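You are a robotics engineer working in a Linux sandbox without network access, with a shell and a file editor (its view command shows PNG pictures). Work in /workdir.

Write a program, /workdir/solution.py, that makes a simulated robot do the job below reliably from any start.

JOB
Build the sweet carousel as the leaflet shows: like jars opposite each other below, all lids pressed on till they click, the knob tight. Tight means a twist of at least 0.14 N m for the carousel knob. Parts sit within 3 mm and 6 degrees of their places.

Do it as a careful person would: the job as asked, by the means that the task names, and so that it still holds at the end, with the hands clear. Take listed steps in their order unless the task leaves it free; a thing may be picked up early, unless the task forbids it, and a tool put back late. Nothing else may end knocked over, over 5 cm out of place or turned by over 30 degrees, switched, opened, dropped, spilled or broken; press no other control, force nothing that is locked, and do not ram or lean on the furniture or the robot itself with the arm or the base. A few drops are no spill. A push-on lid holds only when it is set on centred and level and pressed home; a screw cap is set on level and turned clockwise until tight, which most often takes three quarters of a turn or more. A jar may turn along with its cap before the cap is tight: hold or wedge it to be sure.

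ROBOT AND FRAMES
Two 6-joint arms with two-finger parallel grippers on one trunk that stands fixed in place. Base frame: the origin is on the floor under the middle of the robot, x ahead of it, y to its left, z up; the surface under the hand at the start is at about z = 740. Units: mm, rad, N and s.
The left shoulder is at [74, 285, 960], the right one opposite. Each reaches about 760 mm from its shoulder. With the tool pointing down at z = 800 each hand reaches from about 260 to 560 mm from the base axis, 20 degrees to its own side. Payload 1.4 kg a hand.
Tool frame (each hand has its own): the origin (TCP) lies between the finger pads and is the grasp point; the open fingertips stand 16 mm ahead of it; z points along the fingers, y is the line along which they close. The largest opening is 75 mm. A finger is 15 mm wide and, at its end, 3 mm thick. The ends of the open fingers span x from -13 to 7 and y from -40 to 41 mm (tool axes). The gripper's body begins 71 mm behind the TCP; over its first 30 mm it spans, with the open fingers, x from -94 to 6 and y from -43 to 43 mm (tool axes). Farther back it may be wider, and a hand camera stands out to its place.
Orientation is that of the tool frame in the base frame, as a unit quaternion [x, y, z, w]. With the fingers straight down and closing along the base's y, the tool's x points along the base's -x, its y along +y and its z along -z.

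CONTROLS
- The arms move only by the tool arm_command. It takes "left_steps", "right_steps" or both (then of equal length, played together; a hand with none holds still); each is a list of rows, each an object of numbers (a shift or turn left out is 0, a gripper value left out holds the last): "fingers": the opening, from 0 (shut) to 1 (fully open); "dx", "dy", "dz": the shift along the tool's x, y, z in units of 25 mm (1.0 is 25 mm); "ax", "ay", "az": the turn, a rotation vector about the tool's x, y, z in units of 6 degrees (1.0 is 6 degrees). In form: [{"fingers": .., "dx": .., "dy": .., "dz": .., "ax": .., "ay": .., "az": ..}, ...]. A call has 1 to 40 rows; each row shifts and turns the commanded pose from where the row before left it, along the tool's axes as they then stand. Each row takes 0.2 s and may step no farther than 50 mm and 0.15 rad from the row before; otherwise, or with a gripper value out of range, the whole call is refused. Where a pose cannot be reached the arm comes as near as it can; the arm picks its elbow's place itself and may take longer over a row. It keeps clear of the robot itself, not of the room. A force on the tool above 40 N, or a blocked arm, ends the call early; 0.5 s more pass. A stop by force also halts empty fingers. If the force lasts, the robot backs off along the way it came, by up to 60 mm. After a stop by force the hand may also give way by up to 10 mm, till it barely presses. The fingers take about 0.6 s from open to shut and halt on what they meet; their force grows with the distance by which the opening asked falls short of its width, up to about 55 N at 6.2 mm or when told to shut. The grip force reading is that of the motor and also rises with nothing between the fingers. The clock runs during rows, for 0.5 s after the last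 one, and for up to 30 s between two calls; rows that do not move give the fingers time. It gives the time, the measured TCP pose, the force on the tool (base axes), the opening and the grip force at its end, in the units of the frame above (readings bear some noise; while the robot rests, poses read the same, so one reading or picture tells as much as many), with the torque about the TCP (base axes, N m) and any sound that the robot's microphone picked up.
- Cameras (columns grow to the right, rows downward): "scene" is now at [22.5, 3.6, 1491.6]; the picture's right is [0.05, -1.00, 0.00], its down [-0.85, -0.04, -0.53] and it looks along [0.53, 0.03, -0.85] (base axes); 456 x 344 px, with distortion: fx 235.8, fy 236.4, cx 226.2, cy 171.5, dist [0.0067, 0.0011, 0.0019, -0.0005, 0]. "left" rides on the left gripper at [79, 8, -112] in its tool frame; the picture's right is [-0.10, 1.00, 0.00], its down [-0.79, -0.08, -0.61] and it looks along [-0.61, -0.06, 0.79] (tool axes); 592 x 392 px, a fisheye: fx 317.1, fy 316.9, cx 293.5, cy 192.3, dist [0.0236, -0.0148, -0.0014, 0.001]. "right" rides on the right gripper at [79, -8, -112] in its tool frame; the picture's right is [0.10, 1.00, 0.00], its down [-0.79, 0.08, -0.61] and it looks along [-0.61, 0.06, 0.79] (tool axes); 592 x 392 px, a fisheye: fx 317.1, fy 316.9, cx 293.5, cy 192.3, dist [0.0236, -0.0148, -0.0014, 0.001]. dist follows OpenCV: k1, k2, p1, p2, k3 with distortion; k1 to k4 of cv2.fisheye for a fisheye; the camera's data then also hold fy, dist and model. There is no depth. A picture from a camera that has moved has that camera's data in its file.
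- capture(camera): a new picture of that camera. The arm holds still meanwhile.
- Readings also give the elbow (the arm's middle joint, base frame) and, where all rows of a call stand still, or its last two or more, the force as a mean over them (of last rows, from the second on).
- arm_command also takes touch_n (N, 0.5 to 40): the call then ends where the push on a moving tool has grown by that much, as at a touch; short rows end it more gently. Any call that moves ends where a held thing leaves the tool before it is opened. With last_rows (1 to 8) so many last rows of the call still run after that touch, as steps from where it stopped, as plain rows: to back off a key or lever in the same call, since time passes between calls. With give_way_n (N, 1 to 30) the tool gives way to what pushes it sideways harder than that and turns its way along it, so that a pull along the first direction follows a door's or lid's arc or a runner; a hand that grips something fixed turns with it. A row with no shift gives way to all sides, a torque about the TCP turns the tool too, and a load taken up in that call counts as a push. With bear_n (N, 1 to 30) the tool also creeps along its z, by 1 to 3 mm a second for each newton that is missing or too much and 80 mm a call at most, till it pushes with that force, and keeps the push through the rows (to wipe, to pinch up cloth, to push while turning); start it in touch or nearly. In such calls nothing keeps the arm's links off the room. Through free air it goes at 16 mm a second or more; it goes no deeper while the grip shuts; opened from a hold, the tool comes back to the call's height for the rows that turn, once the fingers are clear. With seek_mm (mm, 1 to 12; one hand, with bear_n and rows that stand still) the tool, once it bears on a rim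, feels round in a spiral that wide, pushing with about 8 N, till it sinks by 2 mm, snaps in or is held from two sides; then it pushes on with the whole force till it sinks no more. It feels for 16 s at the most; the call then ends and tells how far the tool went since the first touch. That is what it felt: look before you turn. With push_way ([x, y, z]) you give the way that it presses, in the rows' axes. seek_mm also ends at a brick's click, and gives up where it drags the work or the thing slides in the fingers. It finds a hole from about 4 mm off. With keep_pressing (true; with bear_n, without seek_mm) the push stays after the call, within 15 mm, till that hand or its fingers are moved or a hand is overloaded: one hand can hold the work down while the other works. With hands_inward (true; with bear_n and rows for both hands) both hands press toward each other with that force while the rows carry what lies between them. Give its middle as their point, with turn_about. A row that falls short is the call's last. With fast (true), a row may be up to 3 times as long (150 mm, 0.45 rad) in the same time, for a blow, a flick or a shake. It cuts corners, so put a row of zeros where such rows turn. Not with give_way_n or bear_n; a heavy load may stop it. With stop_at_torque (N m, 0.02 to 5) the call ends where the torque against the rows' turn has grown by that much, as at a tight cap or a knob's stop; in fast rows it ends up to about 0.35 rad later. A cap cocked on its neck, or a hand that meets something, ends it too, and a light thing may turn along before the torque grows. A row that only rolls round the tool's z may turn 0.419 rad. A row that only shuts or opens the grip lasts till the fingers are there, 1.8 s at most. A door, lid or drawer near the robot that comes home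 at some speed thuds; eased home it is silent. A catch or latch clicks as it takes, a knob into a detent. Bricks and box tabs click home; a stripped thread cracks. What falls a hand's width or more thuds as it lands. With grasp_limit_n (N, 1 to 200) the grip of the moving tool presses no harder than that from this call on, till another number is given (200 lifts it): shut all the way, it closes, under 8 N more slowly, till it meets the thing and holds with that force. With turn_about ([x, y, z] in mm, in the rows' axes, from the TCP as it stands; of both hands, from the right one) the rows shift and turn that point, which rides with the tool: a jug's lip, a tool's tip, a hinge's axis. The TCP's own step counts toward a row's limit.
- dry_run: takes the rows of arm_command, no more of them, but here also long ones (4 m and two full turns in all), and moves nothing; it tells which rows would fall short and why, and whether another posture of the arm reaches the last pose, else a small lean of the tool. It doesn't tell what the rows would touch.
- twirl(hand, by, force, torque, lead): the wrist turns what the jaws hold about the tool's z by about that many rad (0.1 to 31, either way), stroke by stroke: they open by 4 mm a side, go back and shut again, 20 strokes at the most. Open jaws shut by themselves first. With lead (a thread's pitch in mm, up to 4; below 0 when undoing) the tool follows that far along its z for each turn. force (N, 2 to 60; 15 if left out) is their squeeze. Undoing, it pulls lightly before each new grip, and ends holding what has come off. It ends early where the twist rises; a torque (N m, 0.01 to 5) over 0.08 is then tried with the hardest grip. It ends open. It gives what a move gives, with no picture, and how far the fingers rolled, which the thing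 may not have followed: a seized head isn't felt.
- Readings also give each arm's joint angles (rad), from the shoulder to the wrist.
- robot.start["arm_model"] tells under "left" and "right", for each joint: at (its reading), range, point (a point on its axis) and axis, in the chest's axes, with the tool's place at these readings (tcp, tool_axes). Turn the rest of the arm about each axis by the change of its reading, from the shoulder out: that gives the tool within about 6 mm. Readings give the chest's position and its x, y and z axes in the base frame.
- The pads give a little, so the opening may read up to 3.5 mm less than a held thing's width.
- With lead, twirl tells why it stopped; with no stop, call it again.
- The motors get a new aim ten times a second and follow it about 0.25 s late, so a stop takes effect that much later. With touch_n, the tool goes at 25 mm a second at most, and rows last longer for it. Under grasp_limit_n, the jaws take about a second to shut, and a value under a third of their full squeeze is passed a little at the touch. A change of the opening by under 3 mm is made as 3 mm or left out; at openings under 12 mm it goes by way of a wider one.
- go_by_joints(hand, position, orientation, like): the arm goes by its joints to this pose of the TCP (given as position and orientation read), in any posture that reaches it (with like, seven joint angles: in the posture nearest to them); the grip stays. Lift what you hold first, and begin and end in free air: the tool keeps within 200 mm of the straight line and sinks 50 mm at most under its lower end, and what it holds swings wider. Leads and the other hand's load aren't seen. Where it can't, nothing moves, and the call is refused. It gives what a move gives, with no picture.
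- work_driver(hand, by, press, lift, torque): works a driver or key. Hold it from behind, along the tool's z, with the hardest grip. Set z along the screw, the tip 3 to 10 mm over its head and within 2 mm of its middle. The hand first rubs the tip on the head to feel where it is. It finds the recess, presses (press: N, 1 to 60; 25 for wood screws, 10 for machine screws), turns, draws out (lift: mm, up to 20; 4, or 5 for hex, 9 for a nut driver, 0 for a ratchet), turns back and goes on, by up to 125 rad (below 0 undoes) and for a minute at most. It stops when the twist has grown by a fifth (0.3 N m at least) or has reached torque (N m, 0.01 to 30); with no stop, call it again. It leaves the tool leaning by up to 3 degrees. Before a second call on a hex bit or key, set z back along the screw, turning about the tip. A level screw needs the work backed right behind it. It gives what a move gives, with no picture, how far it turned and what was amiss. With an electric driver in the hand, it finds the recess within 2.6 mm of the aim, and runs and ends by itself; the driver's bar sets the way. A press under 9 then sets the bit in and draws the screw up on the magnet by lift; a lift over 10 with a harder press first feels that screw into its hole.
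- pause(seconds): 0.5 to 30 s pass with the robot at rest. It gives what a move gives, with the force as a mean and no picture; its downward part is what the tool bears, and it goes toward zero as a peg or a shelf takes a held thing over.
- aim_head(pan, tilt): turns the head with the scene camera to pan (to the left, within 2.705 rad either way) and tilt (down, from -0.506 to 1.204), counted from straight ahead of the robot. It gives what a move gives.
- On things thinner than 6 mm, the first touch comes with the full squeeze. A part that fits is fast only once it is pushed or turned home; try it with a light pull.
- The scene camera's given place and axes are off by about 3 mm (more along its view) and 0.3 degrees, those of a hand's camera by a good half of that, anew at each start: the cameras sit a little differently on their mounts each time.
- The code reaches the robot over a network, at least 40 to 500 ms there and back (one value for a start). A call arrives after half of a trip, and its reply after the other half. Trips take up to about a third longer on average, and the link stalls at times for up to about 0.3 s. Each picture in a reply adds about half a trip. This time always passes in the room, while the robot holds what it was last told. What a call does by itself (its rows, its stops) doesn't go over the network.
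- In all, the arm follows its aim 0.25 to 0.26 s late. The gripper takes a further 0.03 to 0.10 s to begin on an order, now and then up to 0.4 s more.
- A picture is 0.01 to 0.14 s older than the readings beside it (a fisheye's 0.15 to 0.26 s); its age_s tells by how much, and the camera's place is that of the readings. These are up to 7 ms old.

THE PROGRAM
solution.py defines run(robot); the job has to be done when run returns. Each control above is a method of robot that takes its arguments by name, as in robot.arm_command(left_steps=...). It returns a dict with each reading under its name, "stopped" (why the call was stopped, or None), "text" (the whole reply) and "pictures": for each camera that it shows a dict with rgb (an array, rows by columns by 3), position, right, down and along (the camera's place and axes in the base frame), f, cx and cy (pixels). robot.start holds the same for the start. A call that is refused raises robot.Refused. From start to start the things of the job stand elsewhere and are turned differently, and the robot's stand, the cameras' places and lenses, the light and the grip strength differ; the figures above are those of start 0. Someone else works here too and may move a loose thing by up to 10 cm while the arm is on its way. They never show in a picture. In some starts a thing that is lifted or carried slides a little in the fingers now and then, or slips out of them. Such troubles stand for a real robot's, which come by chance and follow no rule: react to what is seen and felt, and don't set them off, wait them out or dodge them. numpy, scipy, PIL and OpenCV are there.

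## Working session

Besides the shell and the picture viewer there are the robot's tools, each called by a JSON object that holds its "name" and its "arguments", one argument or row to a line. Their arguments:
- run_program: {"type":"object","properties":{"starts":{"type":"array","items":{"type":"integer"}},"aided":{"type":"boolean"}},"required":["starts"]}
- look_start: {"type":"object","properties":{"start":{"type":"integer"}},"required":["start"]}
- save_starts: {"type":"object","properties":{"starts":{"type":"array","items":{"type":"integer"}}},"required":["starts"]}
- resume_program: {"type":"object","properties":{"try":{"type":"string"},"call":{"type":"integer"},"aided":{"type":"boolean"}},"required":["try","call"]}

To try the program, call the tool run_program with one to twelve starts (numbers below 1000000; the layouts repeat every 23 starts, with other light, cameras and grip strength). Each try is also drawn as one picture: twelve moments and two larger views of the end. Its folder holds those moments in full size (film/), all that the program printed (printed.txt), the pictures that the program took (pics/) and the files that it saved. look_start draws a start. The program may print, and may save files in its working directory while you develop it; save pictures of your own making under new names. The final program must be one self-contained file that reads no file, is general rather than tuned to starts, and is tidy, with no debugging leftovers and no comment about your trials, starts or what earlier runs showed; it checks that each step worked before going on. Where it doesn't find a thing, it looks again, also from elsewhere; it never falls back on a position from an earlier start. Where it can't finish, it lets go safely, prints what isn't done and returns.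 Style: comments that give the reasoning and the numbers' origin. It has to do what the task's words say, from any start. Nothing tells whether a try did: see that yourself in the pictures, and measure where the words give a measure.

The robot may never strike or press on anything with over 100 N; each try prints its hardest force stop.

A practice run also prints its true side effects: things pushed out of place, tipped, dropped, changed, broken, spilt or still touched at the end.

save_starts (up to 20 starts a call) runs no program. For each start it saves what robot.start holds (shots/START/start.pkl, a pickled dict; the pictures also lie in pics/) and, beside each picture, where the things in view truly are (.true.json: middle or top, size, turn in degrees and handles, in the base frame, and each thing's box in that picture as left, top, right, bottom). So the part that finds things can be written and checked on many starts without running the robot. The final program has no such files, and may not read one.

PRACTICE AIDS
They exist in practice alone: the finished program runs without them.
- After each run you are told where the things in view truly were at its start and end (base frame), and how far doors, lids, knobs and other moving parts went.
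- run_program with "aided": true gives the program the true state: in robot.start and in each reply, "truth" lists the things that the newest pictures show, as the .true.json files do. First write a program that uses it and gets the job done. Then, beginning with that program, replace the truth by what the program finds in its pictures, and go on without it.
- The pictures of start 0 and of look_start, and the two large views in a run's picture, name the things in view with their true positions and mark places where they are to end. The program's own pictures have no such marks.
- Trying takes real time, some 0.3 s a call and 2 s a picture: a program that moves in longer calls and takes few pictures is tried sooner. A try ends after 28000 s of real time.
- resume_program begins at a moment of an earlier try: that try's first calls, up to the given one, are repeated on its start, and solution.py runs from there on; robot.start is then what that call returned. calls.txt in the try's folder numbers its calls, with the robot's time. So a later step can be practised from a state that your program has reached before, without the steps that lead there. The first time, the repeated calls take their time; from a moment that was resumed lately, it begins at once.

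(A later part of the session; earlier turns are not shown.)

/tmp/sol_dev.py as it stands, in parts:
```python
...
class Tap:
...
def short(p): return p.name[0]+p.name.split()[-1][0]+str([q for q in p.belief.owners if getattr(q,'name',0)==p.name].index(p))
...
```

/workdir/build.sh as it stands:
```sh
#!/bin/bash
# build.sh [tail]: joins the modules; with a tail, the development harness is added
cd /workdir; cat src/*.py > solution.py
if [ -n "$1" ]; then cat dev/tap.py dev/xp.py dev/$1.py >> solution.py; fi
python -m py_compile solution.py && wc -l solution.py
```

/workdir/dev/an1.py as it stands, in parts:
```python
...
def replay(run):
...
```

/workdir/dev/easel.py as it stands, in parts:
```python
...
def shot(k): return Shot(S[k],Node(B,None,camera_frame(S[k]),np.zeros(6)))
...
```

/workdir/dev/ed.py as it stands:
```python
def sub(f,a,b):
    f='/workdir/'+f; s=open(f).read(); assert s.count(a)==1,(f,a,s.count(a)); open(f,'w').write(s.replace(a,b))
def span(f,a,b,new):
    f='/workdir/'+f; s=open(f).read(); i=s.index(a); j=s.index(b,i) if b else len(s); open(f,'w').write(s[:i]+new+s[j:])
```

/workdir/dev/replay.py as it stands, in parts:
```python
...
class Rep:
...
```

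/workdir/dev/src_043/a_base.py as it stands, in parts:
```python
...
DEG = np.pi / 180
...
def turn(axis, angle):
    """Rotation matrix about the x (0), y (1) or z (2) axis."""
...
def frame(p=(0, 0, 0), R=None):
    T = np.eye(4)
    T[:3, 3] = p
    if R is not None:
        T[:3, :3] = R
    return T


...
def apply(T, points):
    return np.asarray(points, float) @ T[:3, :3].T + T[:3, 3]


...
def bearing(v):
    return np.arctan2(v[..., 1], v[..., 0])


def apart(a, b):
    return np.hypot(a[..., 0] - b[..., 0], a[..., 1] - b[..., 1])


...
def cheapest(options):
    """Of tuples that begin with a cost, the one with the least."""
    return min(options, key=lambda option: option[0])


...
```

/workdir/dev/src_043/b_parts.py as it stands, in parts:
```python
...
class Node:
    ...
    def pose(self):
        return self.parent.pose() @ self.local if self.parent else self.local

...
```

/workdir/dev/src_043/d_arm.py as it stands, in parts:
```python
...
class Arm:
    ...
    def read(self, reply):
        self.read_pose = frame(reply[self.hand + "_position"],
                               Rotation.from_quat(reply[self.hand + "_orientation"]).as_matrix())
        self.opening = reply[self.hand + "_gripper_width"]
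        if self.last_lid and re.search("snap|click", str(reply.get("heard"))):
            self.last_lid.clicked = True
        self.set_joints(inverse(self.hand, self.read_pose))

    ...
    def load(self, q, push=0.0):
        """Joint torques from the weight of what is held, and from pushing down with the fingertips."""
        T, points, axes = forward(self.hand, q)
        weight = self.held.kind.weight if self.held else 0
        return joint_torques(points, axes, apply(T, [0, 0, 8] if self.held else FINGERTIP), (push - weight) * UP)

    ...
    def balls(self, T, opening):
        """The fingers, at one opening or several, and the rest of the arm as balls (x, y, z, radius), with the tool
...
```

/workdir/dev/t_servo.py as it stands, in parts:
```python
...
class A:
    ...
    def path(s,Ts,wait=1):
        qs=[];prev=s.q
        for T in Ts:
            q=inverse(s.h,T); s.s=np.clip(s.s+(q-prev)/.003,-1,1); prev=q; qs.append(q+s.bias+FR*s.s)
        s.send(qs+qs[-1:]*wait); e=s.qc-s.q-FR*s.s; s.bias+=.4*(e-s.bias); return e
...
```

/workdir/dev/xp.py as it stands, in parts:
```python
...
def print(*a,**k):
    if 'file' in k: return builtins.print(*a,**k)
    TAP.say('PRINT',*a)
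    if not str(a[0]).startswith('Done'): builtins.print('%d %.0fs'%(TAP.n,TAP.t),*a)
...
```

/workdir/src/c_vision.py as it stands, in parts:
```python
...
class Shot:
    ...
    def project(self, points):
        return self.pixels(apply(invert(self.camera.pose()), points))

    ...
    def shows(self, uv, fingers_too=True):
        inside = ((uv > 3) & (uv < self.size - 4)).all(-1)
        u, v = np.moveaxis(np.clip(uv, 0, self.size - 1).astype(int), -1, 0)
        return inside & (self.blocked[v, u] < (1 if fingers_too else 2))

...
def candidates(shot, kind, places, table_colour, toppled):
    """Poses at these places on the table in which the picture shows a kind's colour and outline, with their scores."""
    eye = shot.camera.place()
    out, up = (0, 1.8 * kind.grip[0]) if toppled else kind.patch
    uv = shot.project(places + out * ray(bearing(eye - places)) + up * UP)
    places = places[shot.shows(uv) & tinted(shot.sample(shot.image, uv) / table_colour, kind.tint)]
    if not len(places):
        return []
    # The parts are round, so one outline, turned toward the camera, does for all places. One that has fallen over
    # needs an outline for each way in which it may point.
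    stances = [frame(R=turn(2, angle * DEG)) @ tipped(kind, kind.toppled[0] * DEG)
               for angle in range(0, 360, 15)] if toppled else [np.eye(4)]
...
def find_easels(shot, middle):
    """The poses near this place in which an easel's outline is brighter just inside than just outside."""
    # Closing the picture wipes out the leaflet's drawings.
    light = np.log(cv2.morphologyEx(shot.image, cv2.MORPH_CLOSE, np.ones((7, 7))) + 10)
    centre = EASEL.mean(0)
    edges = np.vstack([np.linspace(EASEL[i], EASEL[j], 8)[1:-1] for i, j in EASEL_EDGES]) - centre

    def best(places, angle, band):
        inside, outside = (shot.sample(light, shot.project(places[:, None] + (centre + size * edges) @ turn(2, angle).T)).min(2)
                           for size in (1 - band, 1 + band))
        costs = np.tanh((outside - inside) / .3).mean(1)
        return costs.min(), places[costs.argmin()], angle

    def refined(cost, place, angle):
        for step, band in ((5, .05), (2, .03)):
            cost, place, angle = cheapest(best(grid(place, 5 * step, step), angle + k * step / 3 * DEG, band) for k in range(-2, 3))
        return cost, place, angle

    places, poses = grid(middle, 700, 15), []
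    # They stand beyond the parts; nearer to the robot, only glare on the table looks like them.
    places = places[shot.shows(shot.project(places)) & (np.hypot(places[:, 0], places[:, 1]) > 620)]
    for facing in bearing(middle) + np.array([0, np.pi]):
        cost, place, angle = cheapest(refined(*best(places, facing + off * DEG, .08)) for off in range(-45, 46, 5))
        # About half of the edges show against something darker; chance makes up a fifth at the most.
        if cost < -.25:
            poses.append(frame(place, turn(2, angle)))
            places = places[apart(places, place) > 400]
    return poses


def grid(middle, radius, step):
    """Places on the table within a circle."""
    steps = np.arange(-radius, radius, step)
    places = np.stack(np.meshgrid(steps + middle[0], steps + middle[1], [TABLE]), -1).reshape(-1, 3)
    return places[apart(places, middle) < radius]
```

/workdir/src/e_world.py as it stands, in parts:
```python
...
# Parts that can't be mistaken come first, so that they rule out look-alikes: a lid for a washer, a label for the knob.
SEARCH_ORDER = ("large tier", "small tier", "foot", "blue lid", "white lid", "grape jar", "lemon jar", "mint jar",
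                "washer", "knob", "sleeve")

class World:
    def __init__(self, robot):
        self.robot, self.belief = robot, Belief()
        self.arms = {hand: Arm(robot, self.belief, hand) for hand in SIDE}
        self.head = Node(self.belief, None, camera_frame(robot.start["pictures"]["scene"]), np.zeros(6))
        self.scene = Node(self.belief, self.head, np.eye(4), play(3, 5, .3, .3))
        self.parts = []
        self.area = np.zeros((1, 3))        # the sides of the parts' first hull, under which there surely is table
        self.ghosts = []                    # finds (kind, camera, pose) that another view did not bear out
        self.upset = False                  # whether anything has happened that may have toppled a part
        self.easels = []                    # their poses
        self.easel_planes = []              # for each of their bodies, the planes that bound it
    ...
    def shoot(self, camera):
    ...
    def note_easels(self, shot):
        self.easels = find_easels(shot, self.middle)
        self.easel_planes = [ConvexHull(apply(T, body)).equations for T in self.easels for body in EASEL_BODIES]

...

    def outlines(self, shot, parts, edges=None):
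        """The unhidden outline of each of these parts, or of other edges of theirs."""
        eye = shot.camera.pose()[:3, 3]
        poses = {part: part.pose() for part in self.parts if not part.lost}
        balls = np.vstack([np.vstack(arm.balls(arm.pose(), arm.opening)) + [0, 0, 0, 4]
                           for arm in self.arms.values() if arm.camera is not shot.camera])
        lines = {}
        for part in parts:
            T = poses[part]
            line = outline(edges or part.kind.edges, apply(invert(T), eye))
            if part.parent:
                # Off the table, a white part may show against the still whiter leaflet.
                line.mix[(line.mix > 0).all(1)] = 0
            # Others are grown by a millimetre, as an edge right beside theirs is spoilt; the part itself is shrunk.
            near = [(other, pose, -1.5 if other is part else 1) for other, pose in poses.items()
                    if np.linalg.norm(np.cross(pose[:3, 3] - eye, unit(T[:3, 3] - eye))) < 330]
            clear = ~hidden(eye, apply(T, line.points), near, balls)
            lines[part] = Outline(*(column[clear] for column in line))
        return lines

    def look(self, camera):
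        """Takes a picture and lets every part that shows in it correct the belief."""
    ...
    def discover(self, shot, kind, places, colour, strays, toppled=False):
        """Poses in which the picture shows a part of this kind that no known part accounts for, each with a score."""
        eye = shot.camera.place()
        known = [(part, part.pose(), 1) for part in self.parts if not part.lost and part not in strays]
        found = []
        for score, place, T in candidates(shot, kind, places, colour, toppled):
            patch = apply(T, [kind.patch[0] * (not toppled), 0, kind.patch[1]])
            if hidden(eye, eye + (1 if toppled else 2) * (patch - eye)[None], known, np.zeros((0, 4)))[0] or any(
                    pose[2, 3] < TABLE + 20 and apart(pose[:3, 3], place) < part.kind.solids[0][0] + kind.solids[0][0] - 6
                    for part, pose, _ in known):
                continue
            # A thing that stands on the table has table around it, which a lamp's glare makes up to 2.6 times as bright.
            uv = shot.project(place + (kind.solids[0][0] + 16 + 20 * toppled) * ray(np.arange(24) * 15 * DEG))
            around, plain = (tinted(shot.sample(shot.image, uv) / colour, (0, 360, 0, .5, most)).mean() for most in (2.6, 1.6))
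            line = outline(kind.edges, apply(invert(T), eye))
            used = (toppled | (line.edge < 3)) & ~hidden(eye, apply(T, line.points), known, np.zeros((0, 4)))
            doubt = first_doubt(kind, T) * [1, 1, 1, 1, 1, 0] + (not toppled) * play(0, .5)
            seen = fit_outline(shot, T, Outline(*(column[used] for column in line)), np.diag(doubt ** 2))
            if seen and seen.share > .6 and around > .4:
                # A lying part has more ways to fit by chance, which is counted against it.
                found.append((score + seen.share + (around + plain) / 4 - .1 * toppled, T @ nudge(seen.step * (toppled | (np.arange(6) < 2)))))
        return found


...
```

```bash
cd /workdir && PYTHONPATH=dev python - <<'E'
from ed import *
span('src/c_vision.py','    places, poses = grid(middle, 700, 15), []','\n\ndef grid(','''    def one_by_one(places, facings):
        for facing in bearing(middle) + np.array(facings):
            cost, place, angle = cheapest(refined(*best(places, facing + off * DEG, .08)) for off in range(-45, 46, 5))
            # About half of the edges show against something darker; chance makes up a fifth at the most.
            if cost < -.25:
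                yield cost, frame(place, turn(2, angle))
                places = places[apart(places, place) > 400]

    # They stand beyond the parts; nearer to the robot, only glare on the table looks like them.
    table = grid(middle, 700, 15)
    table = table[shot.shows(shot.project(table)) & (np.hypot(table[:, 0], table[:, 1]) > 620)]
    # An easel's back can pass for the other's front, so both orders are tried.
    tries = [list(one_by_one(table, facings)) for facings in ((0, np.pi), (np.pi, 0))]
    return [T for _, T in min(tries, key=lambda found: sum(cost for cost, _ in found))]
''')
sub('src/e_world.py','''        balls = np.vstack([np.vstack(arm.balls(arm.pose(), arm.opening)) + [0, 0, 0, 4]
                           for arm in self.arms.values() if arm.camera is not shot.camera])
        lines = {}
''','''        balls, lines = self.arms_in(shot), {}
''')
sub('src/e_world.py','''    def outlines(self, shot''','''    def arms_in(self, shot):
        """Balls for the arms that may hide things in this picture."""
        return np.vstack([np.vstack(arm.balls(arm.pose(), arm.opening)) + [0, 0, 0, 4]
                          for arm in self.arms.values() if arm.camera is not shot.camera])

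    def outlines(self, shot''')
sub('src/e_world.py','''        eye = shot.camera.place()
        known =''','''        eye, balls = shot.camera.place(), self.arms_in(shot)
        known =''')
sub('src/e_world.py','''(patch - eye)[None], known, np.zeros((0, 4)))''','''(patch - eye)[None], known, balls)''')
sub('src/e_world.py','''line.points), known, np.zeros((0, 4)))''','''line.points), known, balls)''')
E
cat > dev/first.py <<'E'
exec(open('/workdir/dev/replay.py').read())
import sys
LAY=pickle.load(open('/workdir/dev/layouts.pkl','rb'))
if not os.path.exists('/tmp/firsts.pkl'):
    D={}
    for f in sorted(glob.glob('/workdir/runs/0[2-9]*/log.pkl')):
        k=int(f.split('start')[1].split('/')[0])
        if k in D: continue
        L=pickle.load(open(f,'rb'))
        if len(L)>3 and [l[0] for l in L[1:4]]==['arm_command','arm_command','capture']: D[k]=L[:4]
    pickle.dump(D,open('/tmp/firsts.pkl','wb'))
D=pickle.load(open('/tmp/firsts.pkl','rb'))
class Rep2:
    Refused=Rep.Refused
    def __init__(s,L): s.start=L[0][2]; s.L=L
    def capture(s,camera): return s.L[3][2]
orders={'old':SEARCH_ORDER,'new':("large tier", "small tier", "foot", "blue lid", "grape jar", "lemon jar", "mint jar", "white lid","washer", "knob", "sleeve")}
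ks=sorted(D)[int(sys.argv[1])::2]
for k in ks:
    out=''; E=None
    for o,SEARCH_ORDER in orders.items():
        TAP=Tap(Rep2(D[k])); w=World(TAP)
        for a,i in (('left',1),('right',2)): w.arms[a].read(D[k][i][2])
        if E is None: w.note_easels(w.shoot('scene')); E=w.easels,w.easel_planes; out+=str([(*apply(T,[-110,0,0])[:2].round().astype(int).tolist(),round(bearing(T[:3,0])/DEG)) for T in w.easels])
        w.easels,w.easel_planes=E; w.look('scene')
        ok=[p for p in w.parts if any(m==p.name and apart(np.array(c),p.place())<20 for m,c in LAY[k%23])]
        out+=' | %s %d %s'%(o,len(ok),[(short(p),*p.place()[:2].round().astype(int).tolist()) for p in w.parts if p not in ok])
    builtins.print(k,out,flush=True)
E
export OMP_NUM_THREADS=1; python dev/first.py 0 > v/m1.txt 2>&1 & sleep 45; cd /workdir; python dev/first.py 1 > v/m2.txt 2>&1; wait; cat v/m1.txt v/m2.txt | sort -n
```

```text
0 [(712, -277, 9), (849, 275, -179)] | old 20 [] | new 20 []
1 [(604, -294, 11), (750, 275, 180)] | old 18 [] | new 18 []
2 [(578, -186, 4), (746, 371, -180)] | old 18 [] | new 18 []
3 [(685, -214, 5), (854, 385, -180)] | old 16 [] | new 16 []
4 [(636, -231, 0), (788, 321, 180)] | old 19 [] | new 19 []
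5 [(724, -151, 3), (898, 422, -180)] | old 15 [] | new 15 []
6 [(734, -133, -1), (906, 378, 179)] | old 19 [] | new 19 []
7 [(626, -66, -4), (793, 428, 180)] | old 15 [('bl0', 305, 14), ('bl1', 338, -300), ('bl2', 313, -191)] | new 15 [('bl0', 305, 14), ('bl1', 338, -300), ('bl2', 313, -191)]
8 [(623, -186, 1), (802, 375, -180)] | old 16 [] | new 16 []
9 [(694, -146, 4), (854, 419, -180)] | old 20 [] | new 20 []
10 [(626, -257, -4), (798, 323, 179)] | old 20 [] | new 20 []
11 [(739, 386, 49), (453, 897, -138)] | old 18 [] | new 18 []
12 [(689, -164, 4), (842, 417, -180)] | old 17 [] | new 17 []
13 [(646, -2, -3), (807, 479, -180)] | old 16 [] | new 16 []
14 [(690, -262, 0), (845, 278, 178)] | old 14 [('wl3', 599, -366)] | new 15 []
15 [(716, -80, 0), (892, 426, -180)] | old 16 [] | new 16 []
16 [(697, -117, 7), (847, 475, -179)] | old 19 [] | new 19 []
17 [(697, -47, 7), (850, 425, -180)] | old 19 [] | new 19 []
18 [(731, -219, 0), (897, 272, 178)] | old 16 [('bl2', 645, -419)] | new 16 [('bl2', 645, -419)]
19 [(702, -49, 4), (854, 480, -180)] | old 19 [] | new 19 []
20 [(757, -191, 12), (906, 372, -179)] | old 19 [] | new 19 []
21 [(632, -235, 2), (802, 324, -180)] | old 15 [('bl2', 531, -459), ('gj1', 574, -406), ('mj0', 598, -215)] | new 15 [('bl2', 531, -459), ('gj1', 574, -406), ('mj0', 598, -215)]
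22 [(618, -27, -4), (796, 471, 180)] | old 19 [] | new 19 []
28 [(729, -150, 5), (900, 429, -179)] | old 20 [] | new 20 []
34 [(743, 390, 49), (452, 890, -142)] | old 18 [] | new 18 []
37 [(687, -259, 0), (850, 278, -180)] | old 18 [('ss0', 211, -290)] | new 18 [('ss0', 211, -290)]
43 [(752, -185, 12), (903, 370, -179)] | old 15 [] | new 15 []
44 [(632, -233, 2), (799, 323, -180)] | old 18 [('bl2', 533, -458), ('mj2', 599, -214)] | new 18 [('bl2', 533, -458), ('mj2', 599, -213)]
45 [(618, -36, -3), (804, 472, -180)] | old 18 [] | new 18 []
60 [(684, -267, 2), (849, 272, -179)] | old 18 [] | new 18 []
83 [(674, -263, 0), (842, 269, -180)] | old 14 [('wl3', 588, -368), ('ss0', 200, -278)] | new 15 [('ss0', 341, -445)]
106 [(683, -263, 0), (850, 273, 179)] | old 16 [('wl3', 597, -364), ('mj2', 403, -504)] | new 17 [('mj2', 403, -504)]
129 [(855, 278, -179), (686, -259, -1)] | old 13 [('wl3', 599, -367), ('ww0', 369, -279), ('ss0', 399, -278)] | new 13 [('wl3', 455, -288), ('ww0', 369, -280), ('ss0', 399, -278)]
```

```bash
cd /workdir && PYTHONPATH=dev python - <<'E'
from ed import *
span('src/e_world.py','SEARCH_ORDER = (','\n\n\nclass World','''SEARCH_ORDER = ("large tier", "small tier", "foot", "blue lid", "grape jar", "lemon jar", "mint jar", "white lid",
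                "washer", "knob", "sleeve")''')
E
./build.sh t8 && rm -rf dev/src_045 && cp -r src dev/src_045
```

```text
2532 solution.py
```

{"name": "run_program", "arguments": {
  "starts": [83,129,46,47,48,49,50,51,52,53,54,55],
  "aided": true
}}

```text
start 83: the program ran to its end; ended at 1379 s after 587 calls; force stops 0; side effects: none; picture: runs/045_start83/film.png
truly, at the start (base frame, mm): carousel foot middle [493.0, -15.0, 850.0], turned -91.0 degrees; nylon washer middle [436.0, -307.0, 744.0], turned -108.0 degrees; large carousel tier middle [515.0, 402.0, 755.0], turned 6.0 degrees; lemon drop jar middle [616.0, -121.0, 774.0], turned -87.0 degrees; grape drop jar middle [615.0, -223.0, 774.0], turned -108.0 degrees; lemon drop jar middle [606.0, -429.0, 774.0], turned 2.0 degrees; grape drop jar middle [550.0, -339.0, 774.0], turned -102.0 degrees; small carousel tier middle [404.0, 170.0, 770.0], turned -94.0 degrees; mint drop jar middle [495.0, -175.0, 768.0], turned -98.0 degrees; mint drop jar middle [510.0, -256.0, 768.0], turned 34.0 degrees; mint drop jar middle [376.0, -472.0, 768.0], turned 32.0 degrees; spindle sleeve middle [614.0, 67.0, 777.0], turned 34.0 degrees; large jar lid middle [354.0, -4.0, 747.0], turned -40.0 degrees; large jar lid middle [381.0, -191.0, 747.0], turned -109.0 degrees; large jar lid middle [502.0, -463.0, 747.0], turned 47.0 degrees; large jar lid middle [300.0, -178.0, 747.0], turned 44.0 degrees
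truly, at the end (base frame, mm): carousel foot middle [493.0, -15.0, 850.0], turned -91.0 degrees; large carousel tier middle [494.0, -15.0, 798.0], turned -8.0 degrees; lemon drop jar middle [457.0, 36.0, 820.0], turned -105.0 degrees; grape drop jar middle [544.0, 22.0, 820.0], turned 113.0 degrees; lemon drop jar middle [531.0, -67.0, 820.0], turned 101.0 degrees; grape drop jar middle [443.0, -54.0, 820.0], turned -93.0 degrees; small carousel tier middle [493.0, -15.0, 918.0], turned 24.0 degrees; mint drop jar middle [453.0, -48.0, 919.0], turned 9.0 degrees; mint drop jar middle [543.0, -33.0, 919.0], turned -115.0 degrees; mint drop jar middle [486.0, 36.0, 919.0], turned 36.0 degrees; spindle sleeve middle [493.0, -15.0, 850.0], turned 27.0 degrees; large jar lid middle [544.0, 22.0, 854.0], turned 94.0 degrees; large jar lid middle [457.0, 36.0, 853.0], turned 84.0 degrees; large jar lid middle [442.0, -54.0, 853.0], turned 25.0 degrees; small jar lid middle [543.0, -33.0, 946.0], turned -44.0 degrees; small jar lid middle [486.0, 36.0, 947.0], turned 115.0 degrees
587 1379s end

start 129: the program ran to its end; ended at 1314 s after 584 calls; force stops 0; side effects: none; picture: runs/045_start129/film.png
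truly, at the start (base frame, mm): carousel foot middle [493.0, -15.0, 850.0], turned -91.0 degrees; nylon washer middle [436.0, -307.0, 744.0], turned -108.0 degrees; large carousel tier middle [515.0, 402.0, 755.0], turned 6.0 degrees; lemon drop jar middle [616.0, -121.0, 774.0], turned -87.0 degrees; grape drop jar middle [615.0, -223.0, 774.0], turned -108.0 degrees; lemon drop jar middle [606.0, -429.0, 774.0], turned 2.0 degrees; grape drop jar middle [550.0, -339.0, 774.0], turned -102.0 degrees; small carousel tier middle [404.0, 170.0, 770.0], turned -94.0 degrees; mint drop jar middle [495.0, -175.0, 768.0], turned -98.0 degrees; mint drop jar middle [510.0, -256.0, 768.0], turned 34.0 degrees; mint drop jar middle [376.0, -472.0, 768.0], turned 32.0 degrees; spindle sleeve middle [614.0, 67.0, 777.0], turned 34.0 degrees; large jar lid middle [354.0, -4.0, 747.0], turned -40.0 degrees; large jar lid middle [381.0, -191.0, 747.0], turned -109.0 degrees; large jar lid middle [502.0, -463.0, 747.0], turned 47.0 degrees; large jar lid middle [300.0, -178.0, 747.0], turned 44.0 degrees
truly, at the end (base frame, mm): carousel foot middle [493.0, -15.0, 850.0], turned -91.0 degrees; large carousel tier middle [494.0, -15.0, 798.0], turned -8.0 degrees; lemon drop jar middle [457.0, 36.0, 820.0], turned -105.0 degrees; grape drop jar middle [544.0, 23.0, 820.0], turned 111.0 degrees; lemon drop jar middle [532.0, -67.0, 820.0], turned 102.0 degrees; grape drop jar middle [443.0, -54.0, 820.0], turned -96.0 degrees; small carousel tier middle [494.0, -15.0, 918.0], turned 25.0 degrees; mint drop jar middle [454.0, -49.0, 919.0], turned 10.0 degrees; mint drop jar middle [544.0, -32.0, 919.0], turned -117.0 degrees; mint drop jar middle [485.0, 36.0, 919.0], turned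 33.0 degrees; spindle sleeve middle [493.0, -15.0, 850.0], turned 30.0 degrees; large jar lid middle [544.0, 23.0, 854.0], turned 92.0 degrees; large jar lid middle [457.0, 36.0, 854.0], turned 85.0 degrees; large jar lid middle [443.0, -54.0, 853.0], turned 33.0 degrees; small jar lid middle [544.0, -32.0, 946.0], turned -42.0 degrees; small jar lid middle [485.0, 36.0, 947.0], turned 113.0 degrees
584 1314s end

start 46: the program ran to its end; ended at 1318 s after 569 calls; force stops 0; side effects: none; picture: runs/045_start46/film.png
truly, at the start (base frame, mm): carousel foot middle [530.0, -7.0, 850.0], turned -87.0 degrees; nylon washer middle [340.0, 21.0, 744.0], turned 62.0 degrees; large carousel tier middle [510.0, 402.0, 755.0], turned -21.0 degrees; lemon drop jar middle [576.0, 141.0, 774.0], turned -69.0 degrees; grape drop jar middle [609.0, -131.0, 774.0], turned -95.0 degrees; lemon drop jar middle [499.0, -400.0, 774.0], turned -90.0 degrees; grape drop jar middle [559.0, -501.0, 774.0], turned 8.0 degrees; small carousel tier middle [363.0, 173.0, 770.0], turned -90.0 degrees; mint drop jar middle [589.0, -389.0, 768.0], turned -18.0 degrees; mint drop jar middle [530.0, -186.0, 768.0], turned 95.0 degrees; mint drop jar middle [350.0, -338.0, 768.0], turned 18.0 degrees; spindle sleeve middle [310.0, -91.0, 777.0], turned 125.0 degrees; large jar lid middle [397.0, -143.0, 747.0], turned -179.0 degrees; large jar lid middle [512.0, -280.0, 747.0], turned -71.0 degrees; large jar lid middle [425.0, -243.0, 747.0], turned 22.0 degrees; large jar lid middle [354.0, -422.0, 747.0], turned 66.0 degrees
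truly, at the end (base frame, mm): carousel foot middle [530.0, -7.0, 850.0], turned -87.0 degrees; large carousel tier middle [531.0, -7.0, 798.0], turned -8.0 degrees; lemon drop jar middle [481.0, -46.0, 820.0], turned -18.0 degrees; grape drop jar middle [493.0, 44.0, 820.0], turned 133.0 degrees; lemon drop jar middle [582.0, 31.0, 821.0], turned 166.0 degrees; grape drop jar middle [569.0, -58.0, 820.0], turned -167.0 degrees; small carousel tier middle [531.0, -7.0, 918.0], turned -99.0 degrees; mint drop jar middle [490.0, -39.0, 919.0], turned 88.0 degrees; mint drop jar middle [526.0, 45.0, 920.0], turned 151.0 degrees; mint drop jar middle [580.0, -27.0, 919.0], turned -116.0 degrees; spindle sleeve middle [531.0, -7.0, 850.0], turned 83.0 degrees; large jar lid middle [582.0, 31.0, 854.0], turned -176.0 degrees; large jar lid middle [493.0, 44.0, 854.0], turned 0.0 degrees; large jar lid middle [481.0, -46.0, 853.0], turned 83.0 degrees; small jar lid middle [526.0, 45.0, 947.0], turned 113.0 degrees; small jar lid middle [580.0, -27.0, 946.0], turned -166.0 degrees
569 1318s end

start 47: the program ran to its end; ended at 1447 s after 588 calls; force stops 0; side effects: none; picture: runs/045_start47/film.png
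truly, at the start (base frame, mm): carousel foot middle [455.0, 7.0, 850.0], turned -95.0 degrees; nylon washer middle [295.0, -109.0, 744.0], turned -68.0 degrees; large carousel tier middle [393.0, 415.0, 755.0], turned 43.0 degrees; lemon drop jar middle [468.0, -126.0, 774.0], turned -102.0 degrees; grape drop jar middle [508.0, -234.0, 774.0], turned -65.0 degrees; lemon drop jar middle [474.0, -326.0, 774.0], turned -92.0 degrees; grape drop jar middle [503.0, -420.0, 774.0], turned -88.0 degrees; small carousel tier middle [260.0, 171.0, 770.0], turned -89.0 degrees; mint drop jar middle [359.0, -117.0, 768.0], turned 169.0 degrees; mint drop jar middle [332.0, -476.0, 768.0], turned -106.0 degrees; mint drop jar middle [395.0, -242.0, 768.0], turned -63.0 degrees; spindle sleeve middle [437.0, 209.0, 777.0], turned -53.0 degrees; large jar lid middle [293.0, -211.0, 747.0], turned -4.0 degrees; large jar lid middle [277.0, 17.0, 747.0], turned 21.0 degrees; large jar lid middle [386.0, -349.0, 747.0], turned 34.0 degrees; large jar lid middle [225.0, -294.0, 747.0], turned -180.0 degrees
truly, at the end (base frame, mm): large carousel tier middle [456.0, 7.0, 798.0], turned -2.0 degrees; lemon drop jar middle [503.0, 50.0, 821.0], turned 51.0 degrees; grape drop jar middle [412.0, 52.0, 820.0], turned -154.0 degrees; lemon drop jar middle [410.0, -38.0, 820.0], turned -96.0 degrees; small carousel tier middle [455.0, 7.0, 918.0], turned 61.0 degrees; mint drop jar middle [419.0, 44.0, 919.0], turned 125.0 degrees; mint drop jar middle [443.0, -43.0, 919.0], turned 49.0 degrees; mint drop jar middle [506.0, 23.0, 919.0], turned 164.0 degrees; large jar lid middle [411.0, 52.0, 854.0], turned -165.0 degrees; large jar lid middle [410.0, -38.0, 853.0], turned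 -121.0 degrees; small jar lid middle [443.0, -43.0, 946.0], turned 169.0 degrees; small jar lid middle [506.0, 22.0, 947.0], turned 79.0 degrees; small jar lid middle [419.0, 44.0, 947.0], turned -116.0 degrees; carousel knob middle [455.0, 7.0, 965.0], turned -3.0 degrees
588 1447s end

start 48: the program ran to its end; ended at 1436 s after 598 calls; force stops 0; side effects: none; picture: runs/045_start48/film.png
truly, at the start (base frame, mm): carousel foot middle [398.0, 98.0, 850.0], turned -91.0 degrees; nylon washer middle [515.0, 207.0, 744.0], turned 112.0 degrees; large carousel tier middle [390.0, 435.0, 755.0], turned -87.0 degrees; lemon drop jar middle [507.0, -40.0, 774.0], turned -126.0 degrees; grape drop jar middle [448.0, -137.0, 774.0], turned -86.0 degrees; lemon drop jar middle [333.0, -33.0, 774.0], turned 157.0 degrees; grape drop jar middle [469.0, -364.0, 774.0], turned -11.0 degrees; small carousel tier middle [275.0, 268.0, 770.0], turned -90.0 degrees; mint drop jar middle [300.0, -362.0, 768.0], turned 17.0 degrees; mint drop jar middle [353.0, -131.0, 768.0], turned -177.0 degrees; mint drop jar middle [424.0, -250.0, 768.0], turned 121.0 degrees; spindle sleeve middle [426.0, 240.0, 777.0], turned -176.0 degrees; large jar lid middle [271.0, 92.0, 747.0], turned -35.0 degrees; large jar lid middle [251.0, -234.0, 747.0], turned -151.0 degrees; large jar lid middle [506.0, -275.0, 747.0], turned 57.0 degrees; large jar lid middle [332.0, -236.0, 747.0], turned -129.0 degrees
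truly, at the end (base frame, mm): carousel foot middle [398.0, 98.0, 850.0], turned -91.0 degrees; large carousel tier middle [399.0, 98.0, 798.0], turned 175.0 degrees; lemon drop jar middle [358.0, 148.0, 820.0], turned -135.0 degrees; grape drop jar middle [350.0, 58.0, 820.0], turned -36.0 degrees; lemon drop jar middle [439.0, 50.0, 820.0], turned -165.0 degrees; grape drop jar middle [447.0, 140.0, 821.0], turned -144.0 degrees; small carousel tier middle [399.0, 99.0, 918.0], turned 40.0 degrees; mint drop jar middle [377.0, 145.0, 919.0], turned 68.0 degrees; mint drop jar middle [369.0, 55.0, 919.0], turned -47.0 degrees; mint drop jar middle [451.0, 95.0, 919.0], turned -17.0 degrees; spindle sleeve middle [399.0, 99.0, 850.0], turned 162.0 degrees; large jar lid middle [350.0, 58.0, 853.0], turned -175.0 degrees; large jar lid middle [447.0, 140.0, 854.0], turned -89.0 degrees; large jar lid middle [358.0, 148.0, 853.0], turned 65.0 degrees; small jar lid middle [377.0, 145.0, 947.0], turned -6.0 degrees; small jar lid middle [369.0, 55.0, 946.0], turned 150.0 degrees
598 1436s end

start 49: the program ran to its end; ended at 1531 s after 569 calls; force stops 0; side effects: none; picture: runs/045_start49/film.png
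truly, at the start (base frame, mm): carousel foot middle [510.0, 93.0, 850.0], turned -88.0 degrees; nylon washer middle [306.0, 11.0, 744.0], turned -45.0 degrees; large carousel tier middle [418.0, 506.0, 755.0], turned 83.0 degrees; lemon drop jar middle [503.0, -133.0, 774.0], turned 49.0 degrees; grape drop jar middle [595.0, -141.0, 774.0], turned -25.0 degrees; lemon drop jar middle [598.0, -240.0, 774.0], turned -69.0 degrees; grape drop jar middle [486.0, -358.0, 774.0], turned -95.0 degrees; small carousel tier middle [400.0, 280.0, 770.0], turned -84.0 degrees; mint drop jar middle [539.0, -48.0, 768.0], turned -94.0 degrees; mint drop jar middle [410.0, -219.0, 768.0], turned -158.0 degrees; mint drop jar middle [501.0, -255.0, 768.0], turned -138.0 degrees; spindle sleeve middle [676.0, 73.0, 777.0], turned -28.0 degrees; large jar lid middle [377.0, 126.0, 747.0], turned 54.0 degrees; large jar lid middle [404.0, -136.0, 747.0], turned 153.0 degrees; large jar lid middle [360.0, -302.0, 747.0], turned -67.0 degrees; large jar lid middle [309.0, -140.0, 747.0], turned 62.0 degrees
truly, at the end (base frame, mm): large carousel tier middle [510.0, 92.0, 798.0], turned 75.0 degrees; lemon drop jar middle [478.0, 148.0, 820.0], turned 83.0 degrees; grape drop jar middle [455.0, 61.0, 820.0], turned 41.0 degrees; lemon drop jar middle [543.0, 38.0, 821.0], turned -8.0 degrees; small carousel tier middle [510.0, 92.0, 918.0], turned -34.0 degrees; mint drop jar middle [550.0, 127.0, 919.0], turned 122.0 degrees; mint drop jar middle [461.0, 110.0, 919.0], turned -45.0 degrees; mint drop jar middle [522.0, 41.0, 920.0], turned 25.0 degrees; large jar lid middle [478.0, 148.0, 853.0], turned 3.0 degrees; large jar lid middle [455.0, 61.0, 853.0], turned 54.0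 degrees; small jar lid middle [522.0, 41.0, 947.0], turned 29.0 degrees; small jar lid middle [461.0, 110.0, 946.0], turned 67.0 degrees; small jar lid middle [550.0, 127.0, 946.0], turned -84.0 degrees; carousel knob middle [510.0, 93.0, 965.0], turned 172.0 degrees
569 1531s end

start 50: the program ran to its end; ended at 1973 s after 929 calls; force stops 0; side effects: sc knob is still touched; picture: runs/045_start50/film.png
truly, at the start (base frame, mm): carousel foot middle [493.0, 33.0, 850.0], turned -83.0 degrees; nylon washer middle [296.0, 106.0, 744.0], turned -81.0 degrees; large carousel tier middle [383.0, 448.0, 755.0], turned 173.0 degrees; lemon drop jar middle [466.0, -118.0, 774.0], turned -90.0 degrees; grape drop jar middle [626.0, 32.0, 774.0], turned 99.0 degrees; lemon drop jar middle [375.0, -158.0, 774.0], turned 129.0 degrees; grape drop jar middle [538.0, -306.0, 774.0], turned -62.0 degrees; small carousel tier middle [336.0, 226.0, 770.0], turned -91.0 degrees; mint drop jar middle [543.0, -141.0, 768.0], turned -23.0 degrees; mint drop jar middle [460.0, -209.0, 768.0], turned -101.0 degrees; mint drop jar middle [418.0, -433.0, 768.0], turned -130.0 degrees; spindle sleeve middle [486.0, 182.0, 777.0], turned -131.0 degrees; large jar lid middle [239.0, -146.0, 747.0], turned 161.0 degrees; large jar lid middle [276.0, -234.0, 747.0], turned -167.0 degrees; large jar lid middle [500.0, -407.0, 747.0], turned -166.0 degrees; large jar lid middle [277.0, -308.0, 747.0], turned 44.0 degrees
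truly, at the end (base frame, mm): carousel foot middle [493.0, 33.0, 850.0], turned -83.0 degrees; large carousel tier middle [494.0, 34.0, 798.0], turned 166.0 degrees; lemon drop jar middle [548.0, 66.0, 820.0], turned 76.0 degrees; grape drop jar middle [460.0, 89.0, 820.0], turned 119.0 degrees; lemon drop jar middle [440.0, 1.0, 820.0], turned -159.0 degrees; grape drop jar middle [527.0, -20.0, 820.0], turned 7.0 degrees; small carousel tier middle [494.0, 33.0, 918.0], turned -94.0 degrees; mint drop jar middle [543.0, -141.0, 768.0], turned -23.0 degrees; mint drop jar middle [460.0, -209.0, 768.0], turned -101.0 degrees; mint drop jar middle [418.0, -433.0, 768.0], turned -130.0 degrees; spindle sleeve middle [493.0, 33.0, 850.0], turned -126.0 degrees; large jar lid middle [460.0, 89.0, 853.0], turned -86.0 degrees; large jar lid middle [527.0, -20.0, 854.0], turned -152.0 degrees; large jar lid middle [548.0, 66.0, 853.0], turned 37.0 degrees; large jar lid middle [440.0, 1.0, 853.0], turned 150.0 degrees; small jar lid middle [266.0, -61.0, 747.0], turned -151.0 degrees
553 1183s Trying again, as can't find the knob.
621 1335s Trying again, as can't find the knob.
647 1376s Trying again, as the fingers closed to 17 mm on the knob.
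721 1551s Trying again, as can't find the knob.
775 1681s Trying again, as the fingers closed to 16 mm on the knob.
846 1861s Trying again, as can't find the knob.
898 1941s Once more, as the knob doesn't show in the hand.
902 1944s Once more, as the knob doesn't show in the hand.
906 1946s Trying again, as the knob doesn't show in the hand.
912 1953s Trying again, as the knob doesn't show in the hand.
916 1957s Trying again, as the knob doesn't show in the hand.
920 1960s Trying again, as the knob doesn't show in the hand.
924 1964s GIVING UP the knob doesn't show in the hand
928 1967s While clearing the hands: the knob doesn't show in the hand.
929 1973s end

start 51: the program ran to its end; ended at 1470 s after 606 calls; force stops 0; side effects: none; picture: runs/045_start51/film.png
truly, at the start (base frame, mm): carousel foot middle [577.0, 131.0, 850.0], turned -85.0 degrees; nylon washer middle [541.0, 268.0, 744.0], turned -108.0 degrees; large carousel tier middle [500.0, 548.0, 755.0], turned -11.0 degrees; lemon drop jar middle [760.0, 120.0, 774.0], turned 173.0 degrees; grape drop jar middle [651.0, -133.0, 774.0], turned -84.0 degrees; lemon drop jar middle [508.0, -308.0, 774.0], turned -53.0 degrees; grape drop jar middle [648.0, -284.0, 774.0], turned -95.0 degrees; small carousel tier middle [415.0, 325.0, 770.0], turned -88.0 degrees; mint drop jar middle [567.0, -2.0, 768.0], turned -101.0 degrees; mint drop jar middle [407.0, -258.0, 768.0], turned -152.0 degrees; mint drop jar middle [526.0, -198.0, 768.0], turned -174.0 degrees; spindle sleeve middle [610.0, -70.0, 777.0], turned -144.0 degrees; large jar lid middle [429.0, -133.0, 747.0], turned 130.0 degrees; large jar lid middle [331.0, -61.0, 747.0], turned -70.0 degrees; large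 jar lid middle [328.0, 25.0, 747.0], turned -174.0 degrees; large jar lid middle [404.0, 35.0, 747.0], turned -12.0 degrees
truly, at the end (base frame, mm): large carousel tier middle [578.0, 131.0, 798.0], turned -58.0 degrees; lemon drop jar middle [593.0, 192.0, 820.0], turned 164.0 degrees; lemon drop jar middle [563.0, 69.0, 820.0], turned 39.0 degrees; grape drop jar middle [516.0, 145.0, 820.0], turned -25.0 degrees; small carousel tier middle [578.0, 131.0, 918.0], turned 152.0 degrees; mint drop jar middle [543.0, 92.0, 919.0], turned -91.0 degrees; mint drop jar middle [629.0, 119.0, 919.0], turned 83.0 degrees; mint drop jar middle [563.0, 181.0, 919.0], turned -179.0 degrees; large jar lid middle [563.0, 70.0, 854.0], turned -100.0 degrees; large jar lid middle [593.0, 192.0, 853.0], turned 165.0 degrees; large jar lid middle [516.0, 145.0, 853.0], turned -50.0 degrees; small jar lid middle [629.0, 119.0, 947.0], turned 139.0 degrees; small jar lid middle [543.0, 92.0, 946.0], turned -25.0 degrees; small jar lid middle [563.0, 181.0, 946.0], turned 179.0 degrees; carousel knob middle [577.0, 131.0, 965.0], turned -65.0 degrees
606 1470s end

start 52: the program ran to its end; ended at 1575 s after 622 calls; force stops 0; side effects: none; picture: runs/045_start52/film.png
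truly, at the start (base frame, mm): carousel foot middle [609.0, 93.0, 850.0], turned -88.0 degrees; nylon washer middle [633.0, 321.0, 744.0], turned -161.0 degrees; large carousel tier middle [513.0, 498.0, 755.0], turned 109.0 degrees; lemon drop jar middle [604.0, -44.0, 774.0], turned -155.0 degrees; grape drop jar middle [641.0, -141.0, 774.0], turned -102.0 degrees; lemon drop jar middle [655.0, -241.0, 774.0], turned -78.0 degrees; grape drop jar middle [662.0, -351.0, 774.0], turned -50.0 degrees; small carousel tier middle [416.0, 274.0, 770.0], turned -91.0 degrees; mint drop jar middle [555.0, -296.0, 768.0], turned -21.0 degrees; mint drop jar middle [530.0, -137.0, 768.0], turned -85.0 degrees; mint drop jar middle [546.0, -204.0, 768.0], turned -89.0 degrees; spindle sleeve middle [456.0, 27.0, 777.0], turned -36.0 degrees; large jar lid middle [426.0, 99.0, 747.0], turned -74.0 degrees; large jar lid middle [499.0, -60.0, 747.0], turned 110.0 degrees; large jar lid middle [408.0, -304.0, 747.0], turned 142.0 degrees; large jar lid middle [552.0, -407.0, 747.0], turned 128.0 degrees
truly, at the end (base frame, mm): large carousel tier middle [610.0, 93.0, 798.0], turned -155.0 degrees; lemon drop jar middle [550.0, 115.0, 820.0], turned -166.0 degrees; grape drop jar middle [588.0, 34.0, 820.0], turned 9.0 degrees; grape drop jar middle [632.0, 152.0, 820.0], turned -164.0 degrees; small carousel tier middle [610.0, 93.0, 918.0], turned 137.0 degrees; mint drop jar middle [566.0, 65.0, 919.0], turned 71.0 degrees; mint drop jar middle [608.0, 145.0, 919.0], turned -66.0 degrees; mint drop jar middle [656.0, 69.0, 919.0], turned -141.0 degrees; large jar lid middle [550.0, 115.0, 853.0], turned -49.0 degrees; large jar lid middle [587.0, 34.0, 853.0],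 turned -144.0 degrees; small jar lid middle [608.0, 145.0, 946.0], turned 49.0 degrees; small jar lid middle [566.0, 65.0, 946.0], turned 44.0 degrees; small jar lid middle [656.0, 69.0, 947.0], turned -162.0 degrees; carousel knob middle [609.0, 93.0, 965.0], turned -139.0 degrees
622 1575s end

start 53: the program ran to its end; ended at 1676 s after 620 calls; force stops 0; side effects: none; picture: runs/045_start53/film.png
truly, at the start (base frame, mm): carousel foot middle [502.0, 162.0, 850.0], turned -85.0 degrees; nylon washer middle [292.0, 140.0, 744.0], turned 88.0 degrees; large carousel tier middle [418.0, 495.0, 755.0], turned -73.0 degrees; lemon drop jar middle [443.0, 22.0, 774.0], turned -167.0 degrees; grape drop jar middle [458.0, -82.0, 774.0], turned -166.0 degrees; lemon drop jar middle [567.0, -154.0, 774.0], turned -99.0 degrees; grape drop jar middle [533.0, -253.0, 774.0], turned 93.0 degrees; small carousel tier middle [312.0, 290.0, 770.0], turned -87.0 degrees; mint drop jar middle [555.0, 300.0, 768.0], turned -49.0 degrees; mint drop jar middle [264.0, -71.0, 768.0], turned -167.0 degrees; mint drop jar middle [390.0, -197.0, 768.0], turned 68.0 degrees; spindle sleeve middle [373.0, 105.0, 777.0], turned -180.0 degrees; large jar lid middle [538.0, 9.0, 747.0], turned 89.0 degrees; large jar lid middle [531.0, -341.0, 747.0], turned -101.0 degrees; large jar lid middle [342.0, -66.0, 747.0], turned 21.0 degrees; large jar lid middle [249.0, -173.0, 747.0], turned -145.0 degrees
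truly, at the end (base frame, mm): large carousel tier middle [503.0, 162.0, 798.0], turned -151.0 degrees; lemon drop jar middle [442.0, 179.0, 820.0], turned -149.0 degrees; grape drop jar middle [520.0, 222.0, 820.0], turned -143.0 degrees; grape drop jar middle [486.0, 99.0, 820.0], turned 176.0 degrees; small carousel tier middle [503.0, 162.0, 918.0], turned -27.0 degrees; mint drop jar middle [452.0, 173.0, 919.0], turned 35.0 degrees; mint drop jar middle [537.0, 201.0, 919.0], turned 58.0 degrees; mint drop jar middle [521.0, 112.0, 919.0], turned -143.0 degrees; large jar lid middle [486.0, 99.0, 853.0], turned 160.0 degrees; large jar lid middle [442.0, 179.0, 853.0], turned -158.0 degrees; large jar lid middle [520.0, 222.0, 853.0], turned 34.0 degrees; small jar lid middle [537.0, 201.0, 947.0], turned 157.0 degrees; small jar lid middle [520.0, 112.0, 947.0], turned 127.0 degrees; small jar lid middle [452.0, 173.0, 947.0], turned -144.0 degrees; carousel knob middle [502.0, 162.0, 965.0], turned -17.0 degrees
620 1676s end

start 54: the program ran to its end; ended at 1306 s after 576 calls; force stops 0; side effects: none; picture: runs/045_start54/film.png
truly, at the start (base frame, mm): carousel foot middle [496.0, 92.0, 850.0], turned -90.0 degrees; nylon washer middle [365.0, 24.0, 744.0], turned -129.0 degrees; large carousel tier middle [458.0, 442.0, 755.0], turned -82.0 degrees; lemon drop jar middle [539.0, -41.0, 774.0], turned -97.0 degrees; grape drop jar middle [564.0, -152.0, 774.0], turned -105.0 degrees; lemon drop jar middle [527.0, -241.0, 774.0], turned 127.0 degrees; grape drop jar middle [532.0, -368.0, 774.0], turned 166.0 degrees; small carousel tier middle [325.0, 268.0, 770.0], turned -90.0 degrees; mint drop jar middle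 [450.0, -56.0, 768.0], turned 123.0 degrees; mint drop jar middle [446.0, -187.0, 768.0], turned -17.0 degrees; mint drop jar middle [348.0, -80.0, 768.0], turned 172.0 degrees; spindle sleeve middle [464.0, 210.0, 777.0], turned 120.0 degrees; large jar lid middle [246.0, -127.0, 747.0], turned -180.0 degrees; large jar lid middle [251.0, 127.0, 747.0], turned -34.0 degrees; large jar lid middle [235.0, -35.0, 747.0], turned -80.0 degrees; large jar lid middle [442.0, -278.0, 747.0], turned -101.0 degrees
truly, at the end (base frame, mm): carousel foot middle [496.0, 91.0, 850.0], turned -89.0 degrees; large carousel tier middle [496.0, 90.0, 798.0], turned -155.0 degrees; lemon drop jar middle [519.0, 149.0, 821.0], turned 104.0 degrees; grape drop jar middle [556.0, 68.0, 820.0], turned 60.0 degrees; lemon drop jar middle [473.0, 31.0, 820.0], turned -142.0 degrees; grape drop jar middle [436.0, 113.0, 820.0], turned 179.0 degrees; small carousel tier middle [496.0, 91.0, 918.0], turned 30.0 degrees; mint drop jar middle [484.0, 141.0, 919.0], turned 68.0 degrees; mint drop jar middle [548.0, 78.0, 919.0], turned -177.0 degrees; mint drop jar middle [460.0, 53.0, 919.0], turned -60.0 degrees; spindle sleeve middle [496.0, 91.0, 850.0], turned 136.0 degrees; large jar lid middle [519.0, 149.0, 854.0], turned 59.0 degrees; large jar lid middle [473.0, 30.0, 853.0], turned 120.0 degrees; large jar lid middle [436.0, 113.0, 853.0], turned 63.0 degrees; small jar lid middle [548.0, 78.0, 947.0], turned -53.0 degrees; small jar lid middle [484.0, 141.0, 947.0], turned -76.0 degrees
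576 1306s end

start 55: the program ran to its end; ended at 1411 s after 611 calls; force stops 0; side effects: none; picture: runs/045_start55/film.png
truly, at the start (base frame, mm): carousel foot middle [553.0, 153.0, 850.0], turned -89.0 degrees; nylon washer middle [547.0, 353.0, 744.0], turned -149.0 degrees; large carousel tier middle [414.0, 558.0, 755.0], turned -88.0 degrees; lemon drop jar middle [593.0, 0.0, 774.0], turned -111.0 degrees; grape drop jar middle [604.0, -90.0, 774.0], turned -83.0 degrees; lemon drop jar middle [523.0, -102.0, 774.0], turned 1.0 degrees; grape drop jar middle [489.0, -341.0, 774.0], turned -4.0 degrees; small carousel tier middle [420.0, 348.0, 770.0], turned -92.0 degrees; mint drop jar middle [423.0, 25.0, 768.0], turned 37.0 degrees; mint drop jar middle [357.0, 137.0, 768.0], turned 81.0 degrees; mint drop jar middle [538.0, -240.0, 768.0], turned 36.0 degrees; spindle sleeve middle [321.0, 27.0, 777.0], turned -162.0 degrees; large jar lid middle [373.0, -216.0, 747.0], turned 98.0 degrees; large jar lid middle [313.0, -307.0, 747.0], turned -35.0 degrees; large jar lid middle [366.0, -71.0, 747.0], turned 124.0 degrees; large jar lid middle [399.0, -283.0, 747.0], turned -91.0 degrees
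truly, at the end (base frame, mm): large carousel tier middle [553.0, 153.0, 798.0], turned -148.0 degrees; grape drop jar middle [569.0, 214.0, 820.0], turned -87.0 degrees; lemon drop jar middle [492.0, 168.0, 820.0], turned 38.0 degrees; grape drop jar middle [538.0, 91.0, 820.0], turned 92.0 degrees; small carousel tier middle [554.0, 153.0, 918.0], turned -26.0 degrees; mint drop jar middle [502.0, 165.0, 919.0], turned 146.0 degrees; mint drop jar middle [572.0, 103.0, 919.0], turned -123.0 degrees; mint drop jar middle [589.0, 192.0, 920.0], turned -49.0 degrees; large jar lid middle [492.0, 168.0, 853.0], turned 15.0 degrees; large jar lid middle [538.0, 91.0, 853.0], turned -117.0 degrees; large jar lid middle [569.0, 214.0, 854.0], turned -165.0 degrees; small jar lid middle [502.0, 165.0, 946.0], turned 109.0 degrees; small jar lid middle [572.0, 103.0, 947.0], turned -32.0 degrees; small jar lid middle [589.0, 192.0, 947.0], turned -121.0 degrees; carousel knob middle [553.0, 153.0, 965.0], turned -9.0 degrees
440 1057s Trying again, as the left arm was stopped: stopped in row 7 (left hand): the held thing left the tool; the commanded pose is now the measured one.
611 1411s end
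```

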